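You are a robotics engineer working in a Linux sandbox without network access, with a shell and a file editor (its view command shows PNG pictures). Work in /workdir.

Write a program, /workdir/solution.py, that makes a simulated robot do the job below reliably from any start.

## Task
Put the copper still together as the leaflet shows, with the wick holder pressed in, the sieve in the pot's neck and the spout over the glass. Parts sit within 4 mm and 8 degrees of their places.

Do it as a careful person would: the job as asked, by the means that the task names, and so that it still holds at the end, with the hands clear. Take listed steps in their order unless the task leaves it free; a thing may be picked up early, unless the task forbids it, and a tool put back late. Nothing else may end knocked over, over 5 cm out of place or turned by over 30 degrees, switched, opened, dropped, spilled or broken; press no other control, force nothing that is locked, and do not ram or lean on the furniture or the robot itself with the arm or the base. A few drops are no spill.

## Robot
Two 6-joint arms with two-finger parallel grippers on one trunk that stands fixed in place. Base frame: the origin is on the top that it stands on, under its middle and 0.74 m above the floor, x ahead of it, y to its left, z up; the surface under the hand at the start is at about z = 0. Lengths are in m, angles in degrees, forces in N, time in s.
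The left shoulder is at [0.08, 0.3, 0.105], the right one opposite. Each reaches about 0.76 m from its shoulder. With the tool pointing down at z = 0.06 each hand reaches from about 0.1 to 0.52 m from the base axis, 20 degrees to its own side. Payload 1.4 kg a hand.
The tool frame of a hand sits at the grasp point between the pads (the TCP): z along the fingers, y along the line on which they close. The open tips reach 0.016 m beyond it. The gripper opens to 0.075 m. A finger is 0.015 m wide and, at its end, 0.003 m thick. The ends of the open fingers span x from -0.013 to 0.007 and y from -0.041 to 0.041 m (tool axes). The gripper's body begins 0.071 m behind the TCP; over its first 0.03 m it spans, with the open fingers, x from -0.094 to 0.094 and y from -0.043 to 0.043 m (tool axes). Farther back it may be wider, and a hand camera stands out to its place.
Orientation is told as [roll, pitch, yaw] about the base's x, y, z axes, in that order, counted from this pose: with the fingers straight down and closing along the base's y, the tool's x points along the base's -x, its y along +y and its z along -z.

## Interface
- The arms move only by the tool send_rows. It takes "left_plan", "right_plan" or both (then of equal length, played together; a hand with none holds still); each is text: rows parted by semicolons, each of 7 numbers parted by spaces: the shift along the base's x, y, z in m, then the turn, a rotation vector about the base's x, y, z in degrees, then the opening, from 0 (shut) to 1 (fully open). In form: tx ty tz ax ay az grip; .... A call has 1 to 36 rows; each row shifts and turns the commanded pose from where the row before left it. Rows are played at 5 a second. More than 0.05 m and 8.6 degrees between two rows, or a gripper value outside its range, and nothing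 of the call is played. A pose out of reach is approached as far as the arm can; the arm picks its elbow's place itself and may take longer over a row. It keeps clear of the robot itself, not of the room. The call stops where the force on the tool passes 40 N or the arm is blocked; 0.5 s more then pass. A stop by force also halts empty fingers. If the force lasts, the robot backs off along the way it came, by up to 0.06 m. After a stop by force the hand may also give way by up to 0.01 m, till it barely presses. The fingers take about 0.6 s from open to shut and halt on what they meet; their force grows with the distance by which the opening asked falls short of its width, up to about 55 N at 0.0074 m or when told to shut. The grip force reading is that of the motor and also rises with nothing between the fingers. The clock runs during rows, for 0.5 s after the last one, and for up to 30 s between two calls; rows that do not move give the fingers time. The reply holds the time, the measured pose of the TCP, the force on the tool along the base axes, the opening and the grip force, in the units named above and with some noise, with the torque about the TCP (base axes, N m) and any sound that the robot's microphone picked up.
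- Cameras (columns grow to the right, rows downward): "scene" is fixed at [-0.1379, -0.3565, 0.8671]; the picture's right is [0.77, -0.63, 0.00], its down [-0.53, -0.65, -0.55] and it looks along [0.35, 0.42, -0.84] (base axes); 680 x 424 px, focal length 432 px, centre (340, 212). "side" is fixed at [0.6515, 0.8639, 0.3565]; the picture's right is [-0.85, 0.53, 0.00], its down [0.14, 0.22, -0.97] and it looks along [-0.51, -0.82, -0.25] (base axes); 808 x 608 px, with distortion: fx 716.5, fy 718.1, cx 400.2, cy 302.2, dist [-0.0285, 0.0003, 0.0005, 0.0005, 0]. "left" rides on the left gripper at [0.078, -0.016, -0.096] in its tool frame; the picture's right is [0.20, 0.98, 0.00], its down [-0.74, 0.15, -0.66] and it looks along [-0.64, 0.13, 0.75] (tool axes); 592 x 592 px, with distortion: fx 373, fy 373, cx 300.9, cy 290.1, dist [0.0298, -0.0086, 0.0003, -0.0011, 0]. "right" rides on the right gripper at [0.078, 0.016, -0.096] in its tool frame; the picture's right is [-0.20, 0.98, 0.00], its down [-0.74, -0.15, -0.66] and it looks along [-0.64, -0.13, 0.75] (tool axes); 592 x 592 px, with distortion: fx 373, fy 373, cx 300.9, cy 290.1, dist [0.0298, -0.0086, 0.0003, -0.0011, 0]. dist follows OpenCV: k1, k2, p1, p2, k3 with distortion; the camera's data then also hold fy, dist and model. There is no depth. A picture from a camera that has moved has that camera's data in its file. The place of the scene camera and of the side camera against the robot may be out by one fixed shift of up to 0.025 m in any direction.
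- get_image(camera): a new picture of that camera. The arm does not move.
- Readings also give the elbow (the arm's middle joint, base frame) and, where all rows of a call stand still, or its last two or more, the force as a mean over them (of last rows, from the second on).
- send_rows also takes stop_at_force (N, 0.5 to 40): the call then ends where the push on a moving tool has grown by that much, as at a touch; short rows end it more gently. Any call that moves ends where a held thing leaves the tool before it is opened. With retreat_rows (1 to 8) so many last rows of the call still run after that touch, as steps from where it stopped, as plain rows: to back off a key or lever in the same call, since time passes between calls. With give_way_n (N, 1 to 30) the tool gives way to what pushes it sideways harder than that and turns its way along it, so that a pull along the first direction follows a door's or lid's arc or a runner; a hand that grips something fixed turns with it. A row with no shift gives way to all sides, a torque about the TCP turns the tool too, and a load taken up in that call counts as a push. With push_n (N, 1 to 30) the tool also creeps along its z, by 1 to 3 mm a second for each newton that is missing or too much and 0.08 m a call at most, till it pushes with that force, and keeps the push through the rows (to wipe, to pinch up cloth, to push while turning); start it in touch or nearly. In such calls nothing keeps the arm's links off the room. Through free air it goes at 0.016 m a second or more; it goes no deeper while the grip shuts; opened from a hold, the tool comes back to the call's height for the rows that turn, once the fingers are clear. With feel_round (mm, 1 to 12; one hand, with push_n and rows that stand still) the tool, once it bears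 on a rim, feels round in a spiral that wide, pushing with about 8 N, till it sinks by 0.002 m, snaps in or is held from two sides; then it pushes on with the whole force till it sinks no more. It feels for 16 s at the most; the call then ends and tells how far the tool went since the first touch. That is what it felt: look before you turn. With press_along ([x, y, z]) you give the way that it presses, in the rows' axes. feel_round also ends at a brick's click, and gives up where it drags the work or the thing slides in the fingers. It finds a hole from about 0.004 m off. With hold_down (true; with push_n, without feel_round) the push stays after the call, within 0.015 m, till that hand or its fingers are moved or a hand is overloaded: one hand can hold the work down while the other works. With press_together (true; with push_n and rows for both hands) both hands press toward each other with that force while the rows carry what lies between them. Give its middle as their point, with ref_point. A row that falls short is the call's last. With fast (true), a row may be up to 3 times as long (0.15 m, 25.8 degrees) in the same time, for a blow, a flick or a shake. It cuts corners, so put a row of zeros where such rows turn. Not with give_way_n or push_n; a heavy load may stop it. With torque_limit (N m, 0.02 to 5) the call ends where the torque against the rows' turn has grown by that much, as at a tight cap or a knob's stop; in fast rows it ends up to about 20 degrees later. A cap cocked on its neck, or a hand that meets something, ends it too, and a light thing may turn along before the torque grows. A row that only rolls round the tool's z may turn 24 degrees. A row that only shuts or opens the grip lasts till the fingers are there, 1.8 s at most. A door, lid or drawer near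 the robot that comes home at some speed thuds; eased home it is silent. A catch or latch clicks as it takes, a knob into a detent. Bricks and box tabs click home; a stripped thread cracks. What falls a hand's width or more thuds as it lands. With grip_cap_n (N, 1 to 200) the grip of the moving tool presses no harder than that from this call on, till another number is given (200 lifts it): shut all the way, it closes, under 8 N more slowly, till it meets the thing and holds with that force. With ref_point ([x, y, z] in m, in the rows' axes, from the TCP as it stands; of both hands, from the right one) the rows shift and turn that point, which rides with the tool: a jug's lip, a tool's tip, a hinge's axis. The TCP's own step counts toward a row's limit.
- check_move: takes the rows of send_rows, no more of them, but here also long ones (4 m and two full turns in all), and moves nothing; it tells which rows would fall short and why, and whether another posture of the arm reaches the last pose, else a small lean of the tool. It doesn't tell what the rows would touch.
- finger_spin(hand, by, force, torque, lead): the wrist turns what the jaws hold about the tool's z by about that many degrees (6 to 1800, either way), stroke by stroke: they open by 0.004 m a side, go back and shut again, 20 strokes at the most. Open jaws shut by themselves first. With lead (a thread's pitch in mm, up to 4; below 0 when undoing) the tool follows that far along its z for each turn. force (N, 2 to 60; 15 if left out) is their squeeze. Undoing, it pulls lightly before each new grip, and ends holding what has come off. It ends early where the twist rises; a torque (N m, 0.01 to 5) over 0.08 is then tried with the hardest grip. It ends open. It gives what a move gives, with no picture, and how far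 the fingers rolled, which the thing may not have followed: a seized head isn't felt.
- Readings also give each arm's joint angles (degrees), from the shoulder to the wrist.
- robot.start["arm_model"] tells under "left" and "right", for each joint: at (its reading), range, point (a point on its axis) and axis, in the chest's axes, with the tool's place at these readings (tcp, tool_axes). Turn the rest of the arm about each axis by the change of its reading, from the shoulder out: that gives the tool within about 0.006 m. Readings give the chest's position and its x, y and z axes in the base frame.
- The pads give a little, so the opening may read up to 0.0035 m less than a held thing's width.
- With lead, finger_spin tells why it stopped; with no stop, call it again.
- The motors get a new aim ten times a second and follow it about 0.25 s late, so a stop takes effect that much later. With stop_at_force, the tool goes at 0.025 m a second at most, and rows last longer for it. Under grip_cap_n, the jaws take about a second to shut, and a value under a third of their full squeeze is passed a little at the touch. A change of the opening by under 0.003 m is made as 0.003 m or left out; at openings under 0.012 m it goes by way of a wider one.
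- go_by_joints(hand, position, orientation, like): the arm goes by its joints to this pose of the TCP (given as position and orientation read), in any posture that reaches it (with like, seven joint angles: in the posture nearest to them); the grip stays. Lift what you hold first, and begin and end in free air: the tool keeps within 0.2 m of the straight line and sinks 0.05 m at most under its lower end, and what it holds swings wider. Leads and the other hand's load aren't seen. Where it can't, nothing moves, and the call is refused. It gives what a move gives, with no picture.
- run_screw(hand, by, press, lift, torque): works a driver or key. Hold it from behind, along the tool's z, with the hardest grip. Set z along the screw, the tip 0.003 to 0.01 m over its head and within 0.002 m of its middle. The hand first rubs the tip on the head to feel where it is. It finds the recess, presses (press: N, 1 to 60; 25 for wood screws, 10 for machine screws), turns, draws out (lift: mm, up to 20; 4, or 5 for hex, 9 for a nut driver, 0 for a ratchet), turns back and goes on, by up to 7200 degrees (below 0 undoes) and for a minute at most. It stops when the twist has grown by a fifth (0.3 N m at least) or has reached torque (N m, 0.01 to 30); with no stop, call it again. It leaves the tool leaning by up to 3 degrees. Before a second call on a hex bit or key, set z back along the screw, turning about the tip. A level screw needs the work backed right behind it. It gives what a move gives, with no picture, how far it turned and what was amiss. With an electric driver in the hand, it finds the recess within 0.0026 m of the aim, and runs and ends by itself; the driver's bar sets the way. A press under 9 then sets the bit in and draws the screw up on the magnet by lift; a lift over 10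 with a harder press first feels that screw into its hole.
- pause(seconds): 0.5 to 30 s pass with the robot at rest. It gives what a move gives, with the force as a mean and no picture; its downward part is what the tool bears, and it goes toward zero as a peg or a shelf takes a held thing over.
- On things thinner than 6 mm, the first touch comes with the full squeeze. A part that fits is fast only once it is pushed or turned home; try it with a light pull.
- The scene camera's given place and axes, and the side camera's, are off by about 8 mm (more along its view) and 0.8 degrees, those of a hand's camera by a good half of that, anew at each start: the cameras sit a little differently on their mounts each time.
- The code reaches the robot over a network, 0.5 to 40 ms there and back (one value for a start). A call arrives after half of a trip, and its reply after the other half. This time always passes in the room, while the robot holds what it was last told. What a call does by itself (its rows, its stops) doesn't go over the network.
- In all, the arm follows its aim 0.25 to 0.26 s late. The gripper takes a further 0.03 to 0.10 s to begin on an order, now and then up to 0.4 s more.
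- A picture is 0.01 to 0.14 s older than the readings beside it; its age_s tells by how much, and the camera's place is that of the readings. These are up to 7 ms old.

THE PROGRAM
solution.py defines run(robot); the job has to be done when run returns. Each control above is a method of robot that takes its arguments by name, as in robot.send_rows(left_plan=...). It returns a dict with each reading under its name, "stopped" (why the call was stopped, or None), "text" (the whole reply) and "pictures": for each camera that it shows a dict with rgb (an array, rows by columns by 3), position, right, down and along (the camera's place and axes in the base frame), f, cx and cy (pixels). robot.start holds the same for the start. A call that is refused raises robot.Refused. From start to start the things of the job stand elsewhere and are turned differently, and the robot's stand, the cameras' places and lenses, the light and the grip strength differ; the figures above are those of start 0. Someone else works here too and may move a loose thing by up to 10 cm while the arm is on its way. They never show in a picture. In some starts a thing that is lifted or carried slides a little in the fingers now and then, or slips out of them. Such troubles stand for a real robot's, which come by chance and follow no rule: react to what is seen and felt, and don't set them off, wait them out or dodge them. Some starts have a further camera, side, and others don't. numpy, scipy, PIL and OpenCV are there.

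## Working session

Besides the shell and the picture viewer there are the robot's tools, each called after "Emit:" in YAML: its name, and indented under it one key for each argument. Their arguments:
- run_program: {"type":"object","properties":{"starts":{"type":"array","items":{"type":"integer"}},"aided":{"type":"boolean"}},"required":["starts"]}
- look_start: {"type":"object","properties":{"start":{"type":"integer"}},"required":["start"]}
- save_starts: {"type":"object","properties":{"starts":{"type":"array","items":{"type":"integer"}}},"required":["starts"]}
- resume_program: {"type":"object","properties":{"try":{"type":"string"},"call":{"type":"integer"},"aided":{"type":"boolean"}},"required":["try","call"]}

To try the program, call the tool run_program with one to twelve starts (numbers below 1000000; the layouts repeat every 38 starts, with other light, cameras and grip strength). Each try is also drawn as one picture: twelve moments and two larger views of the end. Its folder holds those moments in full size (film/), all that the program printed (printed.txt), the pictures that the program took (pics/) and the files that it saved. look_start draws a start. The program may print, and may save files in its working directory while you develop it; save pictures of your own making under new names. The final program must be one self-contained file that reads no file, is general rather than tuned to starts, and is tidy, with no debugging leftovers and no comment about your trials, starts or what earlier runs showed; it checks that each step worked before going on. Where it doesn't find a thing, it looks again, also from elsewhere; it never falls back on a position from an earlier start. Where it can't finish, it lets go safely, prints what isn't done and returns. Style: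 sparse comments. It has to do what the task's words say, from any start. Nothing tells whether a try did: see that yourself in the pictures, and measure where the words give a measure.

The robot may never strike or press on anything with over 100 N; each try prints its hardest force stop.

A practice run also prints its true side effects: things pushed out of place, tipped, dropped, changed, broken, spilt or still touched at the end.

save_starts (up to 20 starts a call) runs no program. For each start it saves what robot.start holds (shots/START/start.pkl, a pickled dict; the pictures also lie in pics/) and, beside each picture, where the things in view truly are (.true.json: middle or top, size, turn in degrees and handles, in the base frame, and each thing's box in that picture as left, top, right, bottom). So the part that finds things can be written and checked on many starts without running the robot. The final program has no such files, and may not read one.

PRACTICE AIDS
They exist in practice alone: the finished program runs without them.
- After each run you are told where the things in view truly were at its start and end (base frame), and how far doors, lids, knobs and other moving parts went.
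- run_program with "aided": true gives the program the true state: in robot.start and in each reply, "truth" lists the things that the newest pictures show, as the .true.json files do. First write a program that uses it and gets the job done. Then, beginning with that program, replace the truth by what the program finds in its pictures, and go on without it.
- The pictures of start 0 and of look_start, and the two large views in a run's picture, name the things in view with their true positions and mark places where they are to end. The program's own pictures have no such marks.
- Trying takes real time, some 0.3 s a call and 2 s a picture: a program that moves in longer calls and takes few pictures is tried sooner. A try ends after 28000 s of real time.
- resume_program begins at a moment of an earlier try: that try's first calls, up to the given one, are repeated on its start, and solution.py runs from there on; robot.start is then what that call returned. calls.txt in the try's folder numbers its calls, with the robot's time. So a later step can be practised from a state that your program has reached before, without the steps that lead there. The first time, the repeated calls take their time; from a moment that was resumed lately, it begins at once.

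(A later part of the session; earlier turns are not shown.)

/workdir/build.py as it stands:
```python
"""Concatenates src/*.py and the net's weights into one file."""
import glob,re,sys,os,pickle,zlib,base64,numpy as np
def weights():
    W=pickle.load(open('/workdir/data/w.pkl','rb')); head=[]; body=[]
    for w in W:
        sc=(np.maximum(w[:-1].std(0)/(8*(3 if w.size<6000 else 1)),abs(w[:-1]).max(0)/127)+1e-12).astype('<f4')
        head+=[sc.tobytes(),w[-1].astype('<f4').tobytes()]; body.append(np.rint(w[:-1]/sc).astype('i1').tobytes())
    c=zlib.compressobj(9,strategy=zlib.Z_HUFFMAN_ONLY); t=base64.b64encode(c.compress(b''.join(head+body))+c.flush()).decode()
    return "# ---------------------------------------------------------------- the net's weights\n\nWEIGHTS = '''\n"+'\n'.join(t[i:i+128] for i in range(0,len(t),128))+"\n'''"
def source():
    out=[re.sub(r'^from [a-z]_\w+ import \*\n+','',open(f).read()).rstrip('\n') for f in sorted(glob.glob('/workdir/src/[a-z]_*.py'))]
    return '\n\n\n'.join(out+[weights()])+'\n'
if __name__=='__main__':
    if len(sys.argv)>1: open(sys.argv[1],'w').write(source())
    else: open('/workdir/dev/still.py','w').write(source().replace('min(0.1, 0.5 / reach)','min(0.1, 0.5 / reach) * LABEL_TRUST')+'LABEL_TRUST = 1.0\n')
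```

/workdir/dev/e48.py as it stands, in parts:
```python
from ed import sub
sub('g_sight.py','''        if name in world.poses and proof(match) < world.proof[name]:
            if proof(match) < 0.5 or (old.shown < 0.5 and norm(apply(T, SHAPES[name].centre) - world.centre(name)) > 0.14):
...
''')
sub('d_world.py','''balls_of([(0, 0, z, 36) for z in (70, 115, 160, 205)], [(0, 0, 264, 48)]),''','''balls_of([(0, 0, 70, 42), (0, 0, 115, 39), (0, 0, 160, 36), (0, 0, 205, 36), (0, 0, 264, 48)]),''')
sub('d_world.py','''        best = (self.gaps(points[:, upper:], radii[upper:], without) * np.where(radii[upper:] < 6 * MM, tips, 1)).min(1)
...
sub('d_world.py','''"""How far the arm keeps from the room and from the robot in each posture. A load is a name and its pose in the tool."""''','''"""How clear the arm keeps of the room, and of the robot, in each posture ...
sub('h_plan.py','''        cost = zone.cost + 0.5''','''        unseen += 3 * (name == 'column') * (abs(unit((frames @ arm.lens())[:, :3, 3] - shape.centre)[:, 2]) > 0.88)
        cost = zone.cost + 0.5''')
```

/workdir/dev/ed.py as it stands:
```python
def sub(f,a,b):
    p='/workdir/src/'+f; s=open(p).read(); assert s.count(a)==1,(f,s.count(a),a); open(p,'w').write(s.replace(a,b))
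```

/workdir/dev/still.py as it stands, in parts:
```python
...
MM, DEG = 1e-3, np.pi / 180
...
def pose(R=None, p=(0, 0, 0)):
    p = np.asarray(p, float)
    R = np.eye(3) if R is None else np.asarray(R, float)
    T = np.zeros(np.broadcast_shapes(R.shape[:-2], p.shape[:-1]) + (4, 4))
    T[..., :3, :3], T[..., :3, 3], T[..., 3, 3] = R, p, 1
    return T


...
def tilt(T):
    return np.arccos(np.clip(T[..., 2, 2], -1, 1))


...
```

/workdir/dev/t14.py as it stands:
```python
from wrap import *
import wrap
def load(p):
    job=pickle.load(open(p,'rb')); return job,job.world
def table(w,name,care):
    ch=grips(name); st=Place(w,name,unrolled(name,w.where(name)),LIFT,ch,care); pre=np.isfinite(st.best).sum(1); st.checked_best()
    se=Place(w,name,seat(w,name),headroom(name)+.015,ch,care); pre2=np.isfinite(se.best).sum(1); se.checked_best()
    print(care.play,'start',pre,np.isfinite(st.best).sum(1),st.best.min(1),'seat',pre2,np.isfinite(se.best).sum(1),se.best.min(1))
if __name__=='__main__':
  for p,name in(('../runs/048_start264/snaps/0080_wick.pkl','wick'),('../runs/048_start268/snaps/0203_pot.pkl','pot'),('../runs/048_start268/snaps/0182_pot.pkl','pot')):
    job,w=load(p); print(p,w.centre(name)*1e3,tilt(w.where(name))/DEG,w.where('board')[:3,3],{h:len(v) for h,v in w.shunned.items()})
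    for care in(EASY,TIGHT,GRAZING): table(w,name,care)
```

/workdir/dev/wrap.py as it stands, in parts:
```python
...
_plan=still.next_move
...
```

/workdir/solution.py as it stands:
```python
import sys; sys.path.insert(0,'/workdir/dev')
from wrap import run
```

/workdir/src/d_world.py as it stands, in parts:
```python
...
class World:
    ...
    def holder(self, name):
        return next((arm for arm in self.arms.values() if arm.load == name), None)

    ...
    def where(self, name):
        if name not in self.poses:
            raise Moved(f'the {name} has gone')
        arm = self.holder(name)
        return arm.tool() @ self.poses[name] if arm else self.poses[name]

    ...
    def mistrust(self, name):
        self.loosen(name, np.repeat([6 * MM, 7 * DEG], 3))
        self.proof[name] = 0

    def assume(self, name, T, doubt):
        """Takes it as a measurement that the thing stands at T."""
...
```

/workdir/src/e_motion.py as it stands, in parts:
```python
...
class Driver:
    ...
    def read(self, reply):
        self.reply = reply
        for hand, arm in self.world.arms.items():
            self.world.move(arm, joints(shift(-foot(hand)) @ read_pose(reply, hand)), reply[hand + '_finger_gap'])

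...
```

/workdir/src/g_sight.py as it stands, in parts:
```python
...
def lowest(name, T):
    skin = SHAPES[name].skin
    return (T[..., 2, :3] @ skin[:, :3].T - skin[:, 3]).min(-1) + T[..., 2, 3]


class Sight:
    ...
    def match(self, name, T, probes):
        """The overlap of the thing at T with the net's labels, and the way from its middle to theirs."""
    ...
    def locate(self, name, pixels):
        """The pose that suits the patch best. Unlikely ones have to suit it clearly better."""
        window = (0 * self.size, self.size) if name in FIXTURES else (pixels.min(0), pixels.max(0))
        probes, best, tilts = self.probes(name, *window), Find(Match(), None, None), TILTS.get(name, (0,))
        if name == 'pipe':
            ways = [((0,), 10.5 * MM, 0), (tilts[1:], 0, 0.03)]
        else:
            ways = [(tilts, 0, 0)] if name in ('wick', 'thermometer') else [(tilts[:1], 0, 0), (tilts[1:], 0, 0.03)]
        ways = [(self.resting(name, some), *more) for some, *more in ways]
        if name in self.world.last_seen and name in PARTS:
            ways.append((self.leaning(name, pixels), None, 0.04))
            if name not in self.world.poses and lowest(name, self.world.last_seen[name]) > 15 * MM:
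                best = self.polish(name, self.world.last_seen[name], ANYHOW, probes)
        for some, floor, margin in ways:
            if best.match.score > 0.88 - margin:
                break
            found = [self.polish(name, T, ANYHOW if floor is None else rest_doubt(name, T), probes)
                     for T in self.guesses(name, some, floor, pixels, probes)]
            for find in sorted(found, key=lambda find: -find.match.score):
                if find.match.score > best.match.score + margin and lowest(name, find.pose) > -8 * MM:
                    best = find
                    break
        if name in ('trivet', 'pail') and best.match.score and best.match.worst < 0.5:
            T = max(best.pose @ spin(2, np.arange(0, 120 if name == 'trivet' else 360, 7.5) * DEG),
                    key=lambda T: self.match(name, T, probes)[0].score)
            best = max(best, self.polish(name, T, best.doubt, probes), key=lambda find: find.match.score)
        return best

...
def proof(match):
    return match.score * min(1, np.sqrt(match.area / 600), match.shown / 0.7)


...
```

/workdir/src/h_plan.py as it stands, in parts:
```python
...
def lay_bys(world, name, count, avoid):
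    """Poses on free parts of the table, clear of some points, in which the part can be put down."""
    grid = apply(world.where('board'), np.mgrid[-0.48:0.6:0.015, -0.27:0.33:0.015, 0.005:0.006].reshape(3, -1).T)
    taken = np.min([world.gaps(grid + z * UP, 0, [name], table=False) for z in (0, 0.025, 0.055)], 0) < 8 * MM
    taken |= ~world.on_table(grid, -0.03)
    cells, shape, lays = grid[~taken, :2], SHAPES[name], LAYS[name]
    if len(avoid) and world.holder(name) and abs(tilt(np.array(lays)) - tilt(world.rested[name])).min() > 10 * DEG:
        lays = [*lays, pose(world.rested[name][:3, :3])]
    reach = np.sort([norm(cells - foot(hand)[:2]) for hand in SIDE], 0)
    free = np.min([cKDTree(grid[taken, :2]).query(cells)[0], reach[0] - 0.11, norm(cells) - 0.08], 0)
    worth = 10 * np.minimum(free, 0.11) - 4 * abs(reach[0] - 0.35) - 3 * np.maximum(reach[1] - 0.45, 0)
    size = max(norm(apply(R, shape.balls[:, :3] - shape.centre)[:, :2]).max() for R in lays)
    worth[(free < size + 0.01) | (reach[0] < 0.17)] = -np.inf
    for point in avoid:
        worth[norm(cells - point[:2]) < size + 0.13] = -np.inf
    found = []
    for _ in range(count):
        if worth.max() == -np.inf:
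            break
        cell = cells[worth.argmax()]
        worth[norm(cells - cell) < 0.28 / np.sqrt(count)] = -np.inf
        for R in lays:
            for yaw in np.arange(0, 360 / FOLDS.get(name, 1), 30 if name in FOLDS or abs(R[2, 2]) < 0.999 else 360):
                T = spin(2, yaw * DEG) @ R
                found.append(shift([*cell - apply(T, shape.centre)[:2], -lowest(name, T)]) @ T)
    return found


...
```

View /workdir/tmp/a.jpg

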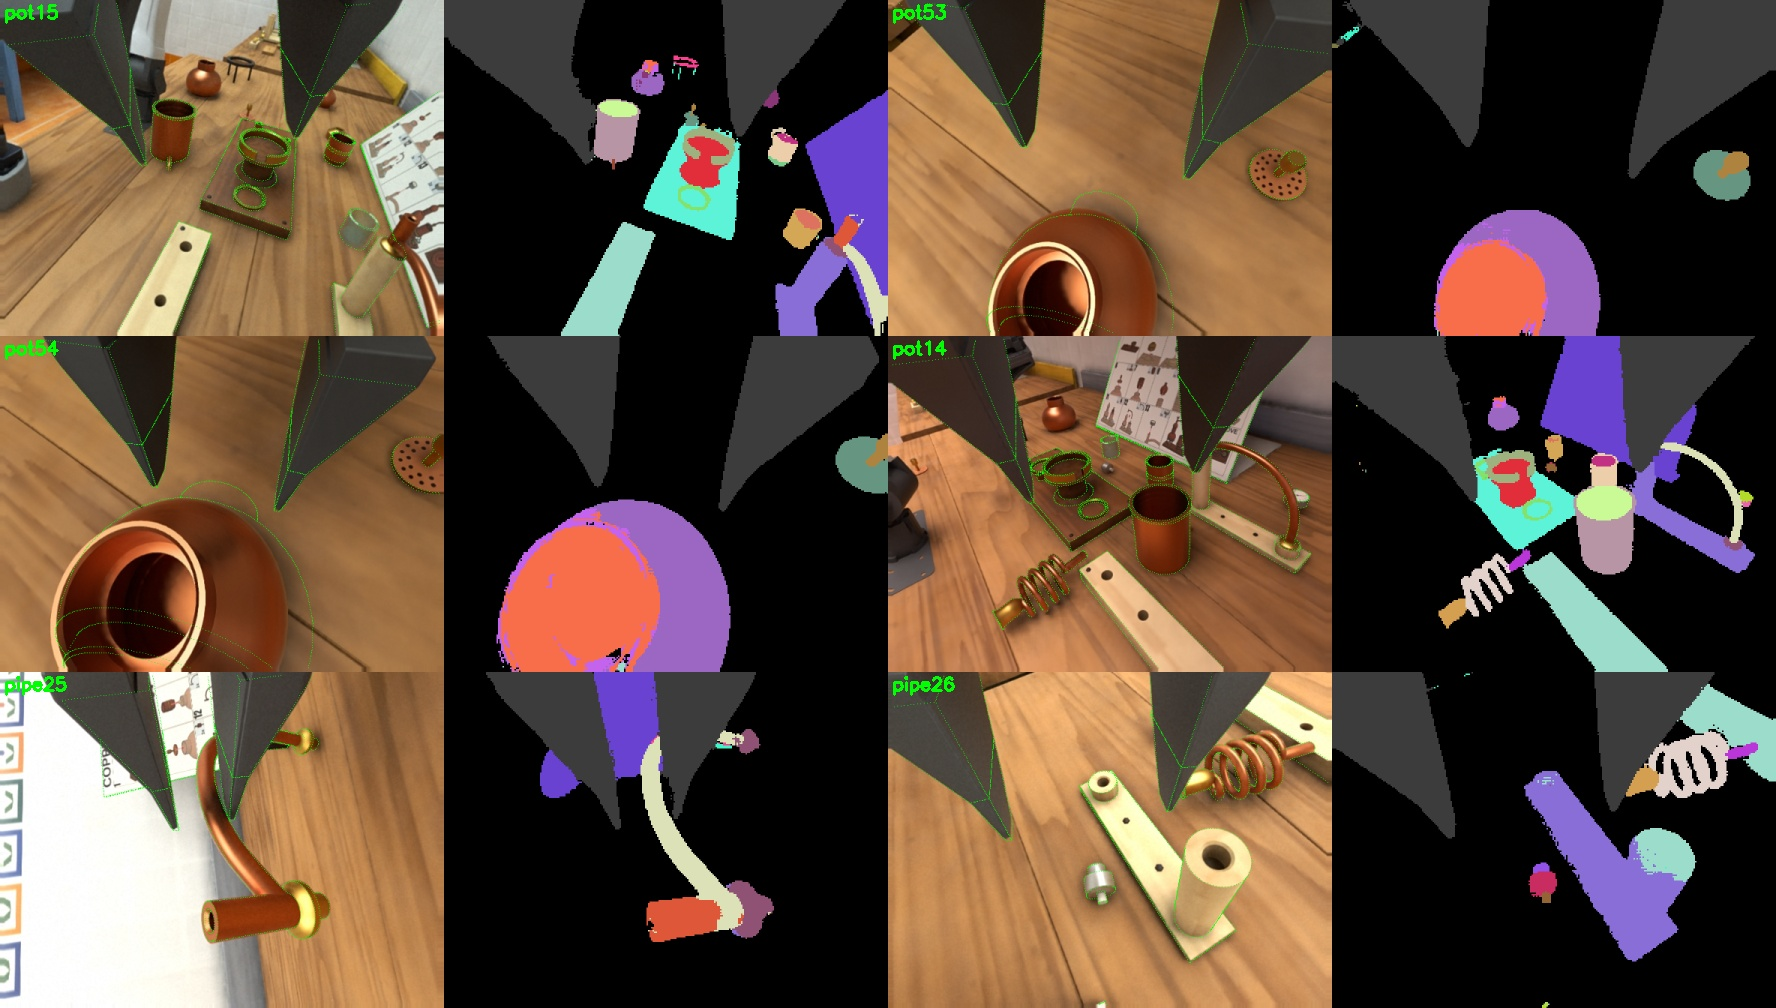

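```bash
cd /workdir/dev; cat > e49.py <<'E'
from ed import sub
sub('g_sight.py','''            for find in sorted(found, key=lambda find: -find.match.score):
                if find.match.score > best.match.score + margin and lowest(name, find.pose) > -8 * MM:
''','''            least = max(best.match.score, 0.7 if margin and name not in self.world.last_seen else 0) + margin
            for find in sorted(found, key=lambda find: -find.match.score):
                if find.match.score > least and lowest(name, find.pose) > -8 * MM:
''')
sub('d_world.py','''        self.proof[name] = 0

    def assume''','''        self.proof[name], self.last_seen[name] = 0, self.where(name)

    def assume''')
sub('h_plan.py','''    if len(avoid) and world.holder(name) and abs(tilt(np.array(lays)) - tilt(world.rested[name])).min() > 10 * DEG:
        lays = [*lays, pose(world.rested[name][:3, :3])]
''','''    if len(avoid) and world.holder(name) and lowest(name, rested := world.rested[name]) < 5 * MM:
        lays = [*lays, pose(rested[:3, :3])] if abs(tilt(np.array(lays)) - tilt(rested)).min() > 10 * DEG else lays
''')
E
python3 e49.py; cd ..; python3 build.py; cd dev; python3 rv.py 050_start279 15 redo; python3 rv.py 050_start288 14 redo; cat > t19.py <<'E'
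from t14 import *
import sys
job,w=load('../runs/050_start283/snaps/0062_wick.pkl'); print(lowest('pipe',w.rested['pipe'])*1e3, w.holder('pipe').hand)
t=time.process_time(); m=wrap._plan(w,'wick',False,job.rng); print(m and (m.name,m.lay_by,tilt(m.leave@w.poses['pipe'])/DEG,180-tilt(m.leave)/DEG,m.gap),time.process_time()-t)
E
python3 t19.py; grep -h -A3 "plan pipe.* lay" ../runs/0[345]*/log.txt | grep "plan pipe" | cut -c1-80 | head -30
```

```text
15 {'board': np.float64(0.91), 'leaflet': np.float64(0.91), 'column': np.float64(0.81), 'glass': np.float64(0.83), 'pail': np.float64(0.92)}
14 {'board': np.float64(0.86), 'leaflet': np.float64(0.89), 'column': np.float64(0.74), 'glass': np.float64(0.7), 'pail': np.float64(0.93), 'coil': np.float64(0.77)}
10.716544298341802 right
('pipe', np.True_, np.float64(93.99999999999999), np.float64(5.487316867845209), np.float64(0.0242)) 0.37888042699999996
  plan pipe right w 10 gap 24 d 12 lay lean 90 5 1.1s
  plan pipe right w 10 gap 24 d 0 lay lean None 89 0.7s
  plan pipe right w 10 gap 24 d 12 lay lean 85 19 1.1s
  plan pipe right w 10 gap 24 d 12 lay lean 12 99 3.0s
  plan pipe left w 10 gap 24 d 12 lay lean 90 96 3.0s
  plan pipe right w 10 gap 24 d 12 lay lean 90 5 1.4s
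  plan pipe right w 10 gap 24 d 0 lay lean None 89 0.7s
  plan pipe left w 10 gap 24 d 12 lay lean 6 5 0.8s
  plan pipe left w 10 gap 24 d 0 lay lean None 5 0.7s
  plan pipe left w 10 gap 24 d 12 lay lean 5 5 3.6s
  plan pipe left w 10 gap 24 d 0 lay lean None 4 0.7s
  plan pipe right w 10 gap 24 d 12 lay lean 90 5 3.9s
  plan pipe right w 10 gap 24 d 0 lay lean None 89 0.5s
  plan pipe left w 10 gap 24 d 12 lay lean 19 63 2.5s
  plan pipe right w 10 gap 24 d 2 lay lean 33 65 2.4s
```

```bash
cd /workdir; python3 build.py; cd dev; time python3 dry.py 2>&1 | tail -30
```

```text
214 307 24.4 ['burner', 'wick', 'trivet', 'pot', 'sieve', 'column', 'dome', 'glass', 'pail', 'coil', 'pipe', 'thermometer']
real	0m24.560s
user	0m23.669s
sys	0m0.753s
```

```bash
cd /workdir; wc -l src/*.py; cat src/i_job.py
```

```text
   157 src/a_kin.py
   218 src/b_geom.py
    94 src/c_models.py
   404 src/d_world.py
   142 src/e_motion.py
    68 src/f_net.py
   550 src/g_sight.py
   394 src/h_plan.py
   491 src/i_job.py
  2518 total
from h_plan import *


# ---------------------------------------------------------------- the job

PARKS = DEG * np.array([[turn, -20, 75, 65, 0, 0] for turn in (-70, -35, 0, 35, 70)])
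LET_GO = np.r_[[1.5 * MM] * 2, 3 * MM, [2.5 * DEG] * 3]
FEET = {'trivet': LEGS, 'pail': [(0, 0, 0), (25, 0, 0)], 'pipe': [(0, 0, 81), (130, 0, 0)]}
PROBES = MM * np.array([(0, 0, 0), (0, 0, 0), (0, 0, 0), (2, 0, 0), (-2, 0, 0), (0, 2, 0), (0, -2, 0)])
# Grip forces. A hand on a thin end in its socket can lever the tower over, so it grips lightly and soon lets go.
FIRM, GLASS, LIGHT, THIN_ENDS = 200, 30, 6, ('pipe', 'thermometer')
CELLS = np.mgrid[-0.14:0.67:0.04, -0.82:0.83:0.04, 0.02:0.03].reshape(3, -1).T


def feet(name):
    return np.array(FEET.get(name, [(0, 0, 0)])) * MM


def carrying(name):
    return GLASS if name == 'glass' else FIRM


class Job(Driver):
    def __init__(self, robot):
        super().__init__(robot, World())
        self.done, self.unloaded = [], {}
        self.unfound, self.pressed, self.stow = set(), False, False
        self.matches, self.trusted, self.let_fall = {}, set(), set()

    def play(self, arm, postures, gap=None, **options):
        stopped, name = super().play(arm, postures, gap, **options), arm.load
        if name and (arm.gap < 2 * MM or 'left the tool' in str(stopped)):
            self.drop(arm)
            raise Moved(f'the {name} has slipped out of the hand')
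        return stopped

    # ------------------------------------------------------------ looking

    def look(self, arm):
        """Takes a picture in, and forgets the things that are not where they were."""
        world = self.world
        shot = self.robot.get_image(camera=arm.hand)['pictures'][arm.hand]
        sure = [name for name in FIXTURES if world.proof.get(name, 0) > 0.75]
        sight = Sight(world, arm, shot, self.done)
        self.matches = sight.absorb([name for name in (SHAPES if arm.hand in self.trusted else FIXTURES) if name not in sure])
        for name, match in self.matches.items():
            if name in PARTS and not world.holder(name) and (sunk := -lowest(name, world.poses[name])) > 2 * MM:
                world.assume(name, shift(sunk * UP) @ world.poses[name], [1, 1, 0.7 * MM, 1, 1, 1])
            misses, line = world.misses[name], unit(world.centre(name) - sight.eye)
            if match.score > 0.5 or world.holder(name) or name in sure:
                misses.clear()
            elif match.score < 0.15 and match.shown > 0.6 and match.area > (800 if name in self.done else 250):
                if all(line @ other < 0.9 for other in misses):
                    misses.append(line)
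                if len(misses) >= (3 if name in self.done else 1 + (name in SEATS and self.seated(name, PROUD, 2))):
                    world.forget(name)
        self.done = list(takewhile(lambda name: self.seated(name, slack=2), self.done))

    def score(self, name):
        """How well the thing suited the last picture."""
        return self.matches.get(name, Match()).score

    def view(self, points, weights, spans, arms=None, unlike=()):
        """Looks at the points with the free arm that can do it best. Returns that arm, or None."""
        world = self.world
        options = [(*choose_view(world, arm, points, weights, spans, unlike, self.rng), arm)
                   for arm in arms or world.arms.values() if not arm.load]
        for worth, q, arm in sorted(options, key=lambda option: -option[0]):
            try:
                if worth > 0:
                    self.go(arm, q, FULL)
                    self.look(arm)
                    return arm
            except Trouble as trouble:
                print(trouble)
        return None

    def shown(self, arm, points, spans):
        camera = arm.tool() @ arm.lens()
        return quality(camera, points, spans) * unhidden(self.world, arm, camera[:3, 3], points)

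    def inspect(self, name, span=0.2, about=None):
        """Looks at the thing, or at what lies close about these points of it. Returns the arm that did, or None."""
        points = SHAPES[name].balls[:, :3]
        points = points[::7] if about is None else points[cKDTree(about).query(points)[0] < 0.02]
        points, ones = apply(self.world.where(name), points), np.ones(len(points))
        for stretch in np.array([1, 1.3, 1.8]) * max(span, 1.8 * SHAPES[name].radius):
            if arm := self.view(points, ones, ones * stretch, unlike=self.world.misses[name]):
                return arm
        return None

    def find(self, needed, doubted):
        """Looks over the table, and closely at whatever hints at a thing, till all are known and the doubted ones clearly."""
        world, spans, unseen = self.world, np.array([[0.36], [0.2]]) + 0 * CELLS[:, 0], np.ones((2, len(CELLS)))

        def around(point, width):
            return np.exp(-(norm((CELLS - point)[:, :2]) / width) ** 2)

        for count in range(90):
            for name in PARTS[len(self.done):][:count in (0, 8, 30)]:
                if name in world.last_seen and name not in world.poses and 'board' in world.poses:
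                    self.try_seat(name)
            missing = [name for name in SHAPES if name not in world.poses]
            if count == 50:
                self.unfound.update(missing)
            missing = [name for name in missing if name in needed or name not in self.unfound]
            hints = sum(around(world.centre(name), 0.03) for name in doubted if world.proof.get(name, 1) < 0.55) * unseen[1]
            if not missing and (hints.max() < 0.1 or count > 50):
                return
            hints += sum(around(world.clues[name], 0.03) for name in missing if name in world.clues) * unseen[1]
            likely = sum(0.03 + around(apply(world.last_seen[name], SHAPES[name].centre), 0.15) if name in world.last_seen else 1
                         for name in missing)
            weights = unseen * [[1], [0.04]] * likely * world.on_table(CELLS) + [[0], [25]] * hints
            weights *= world.gaps(CELLS, 0, PARTS, table=False) > -5 * MM
            some = weights > 1e-4 * weights.max()
            arm = self.view(CELLS[some.nonzero()[1]], weights[some], spans[some]) if some.any() else None
            if arm:
                unseen *= 1 - 0.85 * self.shown(arm, CELLS + 0.015 * UP, spans)
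            unseen *= np.where(weights == weights.max(), 0.8, 1)
        raise Lost(f'cannot find the {" and the ".join(missing)}')

    def try_seat(self, name):
        """Looks whether a part that was lost is in its seat after all."""
        world, last_seen = self.world, self.world.last_seen[name]
        world.put(name, seat(world, name), 3 * LET_GO)
        if not (self.inspect(name) and self.score(name) > 0.5) and name in world.poses:
            world.forget(name)
        world.last_seen[name] = last_seen

    def seek_spout(self):
        """Looks at the pail from all sides. A spout that stays hidden is taken to be where no picture reached."""
        world = self.world
        turned = world.where('pail') @ spin(2, np.arange(0, 360, 15) * DEG)
        points = apply(turned, SHAPES['pail'].solids[1].path[1:2])[:, 0]
        unseen, spans = 0.01 + (world.gaps(points, 0, ['pail']) > 0), np.full(len(points), 0.24)
        for _ in range(4):
            if arm := self.view(points, unseen ** 3, spans):
                unseen *= 1 - 0.9 * self.shown(arm, points, spans)
            if world.spout_seen or 'pail' not in world.poses:
                return
        way = apply(inv(world.where('pail')), unseen ** 3 @ points / (unseen ** 3).sum())
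        world.poses['pail'] = world.poses['pail'] @ spin(2, np.arctan2(way[1], way[0]))

    def watch(self, arm, doubt=0.25):
        """Looks at how the load lies in the hand. Returns whether that could be told."""
        for scale in (1, 8):
            self.world.shake(arm.load, wobble(self.world.poses[arm.load], arm.tool(), scale * doubt))
            self.look(arm)
            if self.score(arm.load) > 0.55:
                break
        return self.score(arm.load) > 0.45

    def calibrate(self, arm):
        """Looks at the board till it is clear how the hand truly points."""
        world, good = self.world, 0
        for _ in range(12):
            points = CELLS[norm(CELLS - [0.33, 0, 0]) < 0.25]
            if 'board' in world.poses:
                points = apply(world.poses['board'], SHAPES['board'].balls[:, :3])
            weights = self.rng.random(len(points)) ** 4
            if self.view(points, weights, np.full(len(points), 0.4 - 0.08 * good), [arm]):
                match = self.matches.get('board', Match())
                good += match.score > 0.75 and match.area > 10000
            if good == 2:
                break
        self.trusted.add(arm.hand)

    # ------------------------------------------------------------ single moves

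    def make_way(self, arm, postures):
        """Parks the other arm clear of these postures."""
        other = self.world.other(arm)
        points, radii = arm.balls(postures, FULL)
        spots, sizes = other.balls(PARKS, FULL)
        worth = np.minimum([separation(points, radii, spot, sizes).min() for spot in spots], 0.12)
        worth += 3 * self.world.clearance(other, PARKS, FULL, alone=True) - 0.03 * travel(PARKS, other.q)
        if travel(PARKS[worth.argmax()], other.q) > 0.02:
            self.go(other, PARKS[worth.argmax()])

    def withdraw(self, arm, gap):
        self.grip(arm, gap)
        self.reach(arm, arm.tool() @ shift(-BACK * UP), 0.25, grip_cap_n=FIRM)

    def pick(self, name, move):
        """Takes the part up, or from the other hand, unless it turns out to lie elsewhere."""
        world, arm, giver = self.world, move.arm, self.world.holder(name)
        planned = move.leave @ world.poses[name] if giver else world.poses[name]
        grip, socketed = inv(planned) @ move.take, name in THIN_ENDS and self.seated(name, slack=5)

        def target(back):
            T = world.where(name)
            T = turned_like(name, T, planned) @ grip
            if apart(move.take, T) > 7 * MM:
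                raise Moved(f'the {name} lies elsewhere')
            return T @ shift(-back * UP)

        q = arm.solve(move.take @ shift(-np.array([0.12, 0.095, 0.07, BACK])[:, None] * UP))
        if giver:
            self.make_way(giver, giver.solve(move.leave[None]))
            self.go(giver, giver.solve(move.leave))
            self.settle(giver, move.leave, [PADS], 2 * MM)
            self.watch(giver)
        else:
            self.make_way(arm, q)
        for outlook in q[:3][(room(q[:3]) > 2 * DEG) & (world.clearance(arm, q[:3], FULL) > 0.015)][:1]:
            self.go(arm, outlook, FULL)
            self.look(arm)
        self.go(arm, arm.solve(target(BACK)), move.gap)
        self.look(arm)
        way, match = arm.solve(np.array([target(0), target(BACK / 2)])), self.matches.get(name, Match())
        if match.shown > 0.45 and match.score < 0.58 * world.proof[name]:
            world.mistrust(name)
            raise Moved(f'the {name} does not look as expected')
        if world.clearance(arm, way, move.gap, [name], alone=True, tips=2.5).min() < -4 * MM:
            raise Trouble(f'something is in the way of the {name}')
        self.settle(arm, target(BACK - 5 * MM), np.zeros((1, 3)), 1.5 * MM)
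        try:
            self.reach(arm, target(6 * MM), 0.2)
            self.look(arm)
            self.settle(arm, target(0), [move.depth * UP], 0.9 * MM)
            self.grip(arm, 0, grip_cap_n=LIGHT if socketed else carrying(name))
            if arm.gap < 2 * MM or abs(arm.gap + MM - move.width) > (8 if name == 'wick' else 5) * MM:
                world.mistrust(name)
                raise Trouble(f'the fingers missed the {name}')
        except Trouble:
            self.withdraw(arm, move.gap)
            raise
        if giver:
            self.load(arm, self.unload(giver))
            self.withdraw(giver, opening(giver.gap + MM, TIGHT))
            self.watch(arm, 1)
        else:
            taken, world.rested[name] = arm.tool(), world.poses[name]
            self.load(arm, name)
            self.reach(arm, shift(LIFT * UP) @ taken, 0.15)
            if socketed:
                self.grip(arm, 0, grip_cap_n=FIRM)
            if not self.watch(arm):
                self.reach(arm, taken, 0.1, free=False)
                self.release(arm, move.gap)
                raise Trouble(f'the {name} is not held well')

    def load(self, arm, name):
        T = inv(arm.tool()) @ self.world.where(name)
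        self.world.put(name, T, np.repeat([0.5 * MM, 0.3 * DEG], 3), 1)
        self.world.shake(name, about_pads(T, np.diag([0, 1.5 * MM, 0]), 1.5 * DEG * np.eye(3)))
        arm.load, self.unloaded[arm.hand] = name, self.friction[arm.hand].terms[:, 0].copy()
        self.friction[arm.hand].reload()

    def unload(self, arm):
        world, name = self.world, arm.load
        T, arm.load, self.stow = world.where(name), None, False
        world.put(name, T, LET_GO, 0.6)
        world.last_seen[name] = T
        self.friction[arm.hand].reload(self.unloaded[arm.hand])
        return name

    def release(self, arm, gap, fall=0.0):
        name = self.unload(arm)
        self.world.poses[name] = shift(-fall * UP) @ self.world.poses[name]
        self.world.loosen(name, [fall / 2, 0, 0, 0])
        self.withdraw(arm, gap)
        self.look(arm)

    def drop(self, arm):
        """The load is gone: into its seat if it was just above it, or else who knows where."""
        world, name = self.world, self.unload(arm)
        above = earlier(name) == self.done and norm((world.where(name) - seat(world, name))[:2, 3]) < 0.015
        world.forget(name)
        if above:
            self.reach(arm, arm.tool() @ shift(-BACK * UP), 0.25, grip_cap_n=FIRM)
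            self.try_seat(name)

    def lay(self, name, move):
        """Puts the part down on the table."""
        world, arm = self.world, move.arm

        def target(height):
            return shift((height - lowest(name, move.leave @ world.poses[name])) * UP) @ move.leave

        self.make_way(arm, arm.solve(target(LIFT)[None]))
        self.go(arm, arm.solve(target(LIFT)))
        planned = world.poses[name]
        self.watch(arm)
        if apart(planned, world.poses[name]) > 8 * MM:
            raise Moved(f'the {name} has slid in the fingers')
        self.reach(arm, target(4 * MM), 0.2)
        self.sink(arm, target(-MM), lambda: lowest(name, world.where(name)))
        self.release(arm, move.gap)

    def insert(self, name, move):
        """Lets the part down into its seat."""
        world, arm, depth, thin = self.world, move.arm, SEATS[name][2] * MM, name in THIN_ENDS

        def target(height, aside=np.zeros(3)):
            T = turned_like(name, seat(world, name), move.leave @ world.poses[name])
            return shift(height * UP + aside) @ T @ inv(world.poses[name])

        def hover(height, aside=np.zeros(3)):
            self.settle(arm, target(height, aside), apply(world.poses[name], feet(name)), 0.65 * MM)

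        def height():
            return (apply(world.where(name), feet(name)) - apply(seat(world, name), feet(name)))[:, 2].max()

        def watch(doubt=0.25):
            self.stow = not self.watch(arm, doubt)
            if self.stow:
                raise Trouble(f'cannot tell how the {name} lies in the hand')
            if apart(move.leave, target(0)) > 12 * MM:
                raise Moved(f'the {name} has slid in the fingers')

        self.make_way(arm, arm.solve(target(headroom(name))[None]))
        self.go(arm, arm.solve(target(headroom(name) + 0.015)))
        clear, spotter = arm.tool(), None
        watch()
        try:
            if headroom(name) > depth:
                hover(headroom(name) + 4 * MM)
                watch()
            for count, aside in enumerate(PROBES):
                self.reach(arm, target(depth + (6 if thin else 4) * MM), 0.15)
                if thin and not count:
                    self.grip(arm, 0, grip_cap_n=LIGHT)
                watch()
                if spotter:
                    self.look(spotter)
                elif count or name == 'pipe':
                    spotter = self.inspect(name, about=feet(name))
                hover(depth + 1.5 * MM, aside)
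                self.sink(arm, target(max(depth - 7 * MM, -2 * MM), aside),
                          lambda: height() - max(depth - (6.3 if thin else 7) * MM, 0), 0.35 if thin else 0.05)
                world.loosen(arm.hand, ARM_DOUBT[18:])
                watch(0.5)
                if height() < max(depth - 4 * MM, 0.55 * depth):
                    break
            else:
                self.stow = True
                raise Trouble(f'the {name} does not go in')
        except Trouble:
            if arm.load:
                self.reach(arm, shift((clear - arm.tool())[2, 3] * UP) @ arm.tool(), 0.15, free=False)
                self.grip(arm, 0, grip_cap_n=carrying(name))
            raise
        if thin and name not in self.let_fall:
            self.let_fall.add(name)
        elif height() > MM:
            self.sink(arm, shift(-(height() + 2 * MM) * UP) @ arm.tool(), lambda: height() + 0.5 * MM)
        self.release(arm, move.gap, max(height(), 0) if thin else 0)

    def press(self, name):
        """Pushes the part home with a fingertip on either side of its middle."""
        world = self.world
        arm, frame = plan_press(world, name)

        def target(height):
            if not self.seated(name, PROUD, 2):
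                raise Trouble(f'the {name} is not in its seat')
            return shift(apply(world.where(name), [0, 0, COLLAR]) + height * UP) @ frame

        self.make_way(arm, arm.solve(target(BACK)[None]))
        self.go(arm, arm.solve(target(BACK)), STRADDLE)
        self.look(arm)
        self.reach(arm, target(0.012), 0.2)
        self.look(arm)
        self.settle(arm, target(2 * MM), [0.015 * UP], 0.8 * MM)
        above, idle, force, push = arm.tool(), self.force(arm), np.zeros(3), PUSH
        for _ in range(12):
            step = np.clip((force - push * UP) / 1500, -0.012, 0.012) - 0.001 * UP
            self.play(arm, arm.solve(shift(np.linspace(0, step, 4)[[1, 2, 3, 3]]) @ arm.tool(self.aimed(arm))))
            force = self.force(arm) - idle
            if 'snap' in self.reply['text']:
                push = min(push, max(force[2] + 8, 20))
            if force[2] > push - 2:
                self.pressed = True
                break
        self.reach(arm, above, 0.1, free=False)
        self.reach(arm, shift(BACK * UP) @ above, 0.2)
        world.loosen(name, LET_GO)
        self.look(arm)
        self.pressed = self.pressed and self.seated(name)

    # ------------------------------------------------------------ the steps in their order

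    def seated(self, name, proud=0.0, slack=1.0):
        world = self.world
        if not {name, 'board', SEATS[name][0], *(['coil'] if name == 'pipe' else [])} <= set(world.poses) or world.holder(name):
            return False
        if name == 'pail' and not world.spout_seen:
            return False
        T = turned_like(name, seat(world, name), world.where(name))
        marks = [CUP] if name == 'coil' else feet(name) if name in FEET else [SHAPES[name].centre]
        miss = apply(world.where(name), marks) - apply(T, marks)
        miss[:, 2] -= np.clip(miss[:, 2], 0, proud)
        play = MM * np.r_[[np.clip(SEATS[name][2] / 2, 3, 6)] * 2, 3]
        return norm(miss / play).max() < slack and norm(offset(T, world.where(name))[3:]) < 6 * DEG * slack + 10 * proud

    def accept(self, name):
        T = turned_like(name, seat(self.world, name), self.world.where(name))
        self.world.assume(name, T, [0.5 * MM, 0.5 * MM, 0.3 * MM, *[0.012 if name == 'coil' else 0.005] * 2, 1])
        self.done.append(name)

    def advance(self, name):
        """Takes one step for the sake of this part."""
        world, proud = self.world, PROUD if name == 'wick' and not self.pressed else 0
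        self.find([name, *FIXTURES], [name] if name not in world.poses or not self.seated(name, proud, 5) else [])
        if not set(earlier(name)) <= set(self.done):
            return
        if name == 'pail' and name in world.poses and not world.spout_seen and not world.holder(name):
            self.seek_spout()
        for span in (0.18, 0.24):
            if self.seated(name, proud, 5) and not (self.seated(name, proud) and self.score(name) > 0.45):
                world.loosen(name, LET_GO)
                self.inspect(name, span)
        if self.seated(name, proud) and proud:
            self.press(name)
        elif self.seated(name, slack=1.3):
            self.accept(name)
        elif name in world.poses and set(earlier(name)) <= set(self.done):
            self.shift(name, self.stow or (name == 'pail' and not world.spout_seen))

    def shift(self, name, stow):
        """Makes the next move for the sake of this part. Where it fails, the hand is to come another way next time."""
        if not (move := next_move(self.world, name, stow, self.rng)):
            self.world.mistrust(name)
            raise Trouble(f'no way to bring the {name} to its place')
        step, tool = (self.lay if move.lay_by else self.insert, move.leave) if move.arm.load else (self.pick, move.take)
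        try:
            step(move.name, move)
        except Trouble as trouble:
            if step == self.pick or not isinstance(trouble, Moved):
                self.world.shunned[move.arm.hand].append(tool)
            raise

    def review(self):
        """Looks the finished still over; a part that is out of its seat has to be done again."""
        for name in ('pipe', 'dome', 'pail', 'trivet'):
            if name in self.done:
                self.inspect(name, 0.3)
        self.recheck()

    def recheck(self):
        """Looks from other sides at the seated parts that a picture has missed."""
        for name in PARTS * 3:
            if name in self.done and self.world.misses[name]:
                self.inspect(name)
        for name in self.done:
            self.world.misses[name].clear()

    def survey(self):
        for arm in self.world.arms.values():
            if not self.world.poses:
                self.glide(arm, [DEG * np.array([0, 15, 70, 70, 0, 0]), REST])
        for arm in self.world.arms.values():
            self.calibrate(arm)
        self.find(FIXTURES, PARTS)

    def assemble(self):
        effort = Counter()
        while todo := [name for name in PARTS if name not in self.done]:
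            effort[todo[0]] += 1
            if effort[todo[0]] > 75:
                raise Lost(f'gave up on the {todo[0]}')
            try:
                if len(self.trusted) < 2:
                    self.survey()
                self.recheck()
                self.advance(todo[0])
                if len(self.done) == len(PARTS):
                    self.review()
            except Trouble as trouble:
                print(trouble)
                effort[todo[0]] += 2

    def work(self):
        try:
            self.assemble()
        except (Trouble, Lost) as trouble:
            print(trouble)
        for arm in list(self.world.arms.values()) * 3:
            try:
                if arm.load:
                    self.shift(arm.load, True)
                self.make_way(self.world.other(arm), self.world.other(arm).q[None])
            except Trouble as trouble:
                print(trouble)
        todo = [name for name in PARTS if name not in self.done]
        print(f'not in place: {", ".join(todo)}' if todo else 'the still is put together')


def run(robot):
    Job(robot).work()
```

```bash
cd /workdir; python3 build.py solution.py; ls -la solution.py; python3 -c "
import ast,sys
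s=open('solution.py').read(); ast.parse(s); print(len(s.splitlines()))"; awk 'length<200' solution.py | grep -n '#' | grep -v '^[0-9]*:[A-Za-z0-9!-~]\{100,\}$' | head -80; grep -n 'open(\|import\|truth' solution.py | awk 'length<160' | head -30
```

```text
-rw-r--r-- 1 agent agent 402069 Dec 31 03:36 solution.py
4630
31:# ---------------------------------------------------------------- poses
103:# ---------------------------------------------------------------- kinematics
160:# ---------------------------------------------------------------- solids
377:# ---------------------------------------------------------------- the kit (mm)
470:# ---------------------------------------------------------------- the robot's body
536:# ---------------------------------------------------------------- the scene
563:        self.misses = {name: [] for name in SHAPES}  # the lines of sight along which a thing was not seen in its place
736:# ---------------------------------------------------------------- paths
825:# ---------------------------------------------------------------- places to look from
873:# ---------------------------------------------------------------- moving
1014:# ---------------------------------------------------------------- telling the parts in a picture
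1081:# ---------------------------------------------------------------- fitting the models to a picture
1344:    # ------------------------------------------------------------ how well a pose suits the picture
1499:    # ------------------------------------------------------------ taking the picture in
1630:# ---------------------------------------------------------------- where the parts belong
1632:# What each part sits on, where on it, and how far it is let down into it (mm).
1680:# ---------------------------------------------------------------- grips
1704:# The jaws close across the z axis of a zone's frame, or across a wall round it.
1705:# A spot is a height along that axis and how far beyond the TCP it is held (mm).
1761:# ---------------------------------------------------------------- plans
2023:# ---------------------------------------------------------------- the job
2029:# Grip forces. A hand on a thin end in its socket can lever the tower over, so it grips lightly and soon lets go.
2056:    # ------------------------------------------------------------ looking
2187:    # ------------------------------------------------------------ single moves
2401:    # ------------------------------------------------------------ the steps in their order
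2513:# ---------------------------------------------------------------- the net's weights
2:import base64
3:import zlib
4:from collections import Counter, namedtuple
5:from functools import cache, cached_property
6:from itertools import takewhile
8:import cv2
9:import numpy as np
10:from scipy.sparse.csgraph import dijkstra
11:from scipy.spatial import ConvexHull, cKDTree
12:from scipy.spatial.transform import Rotation
```

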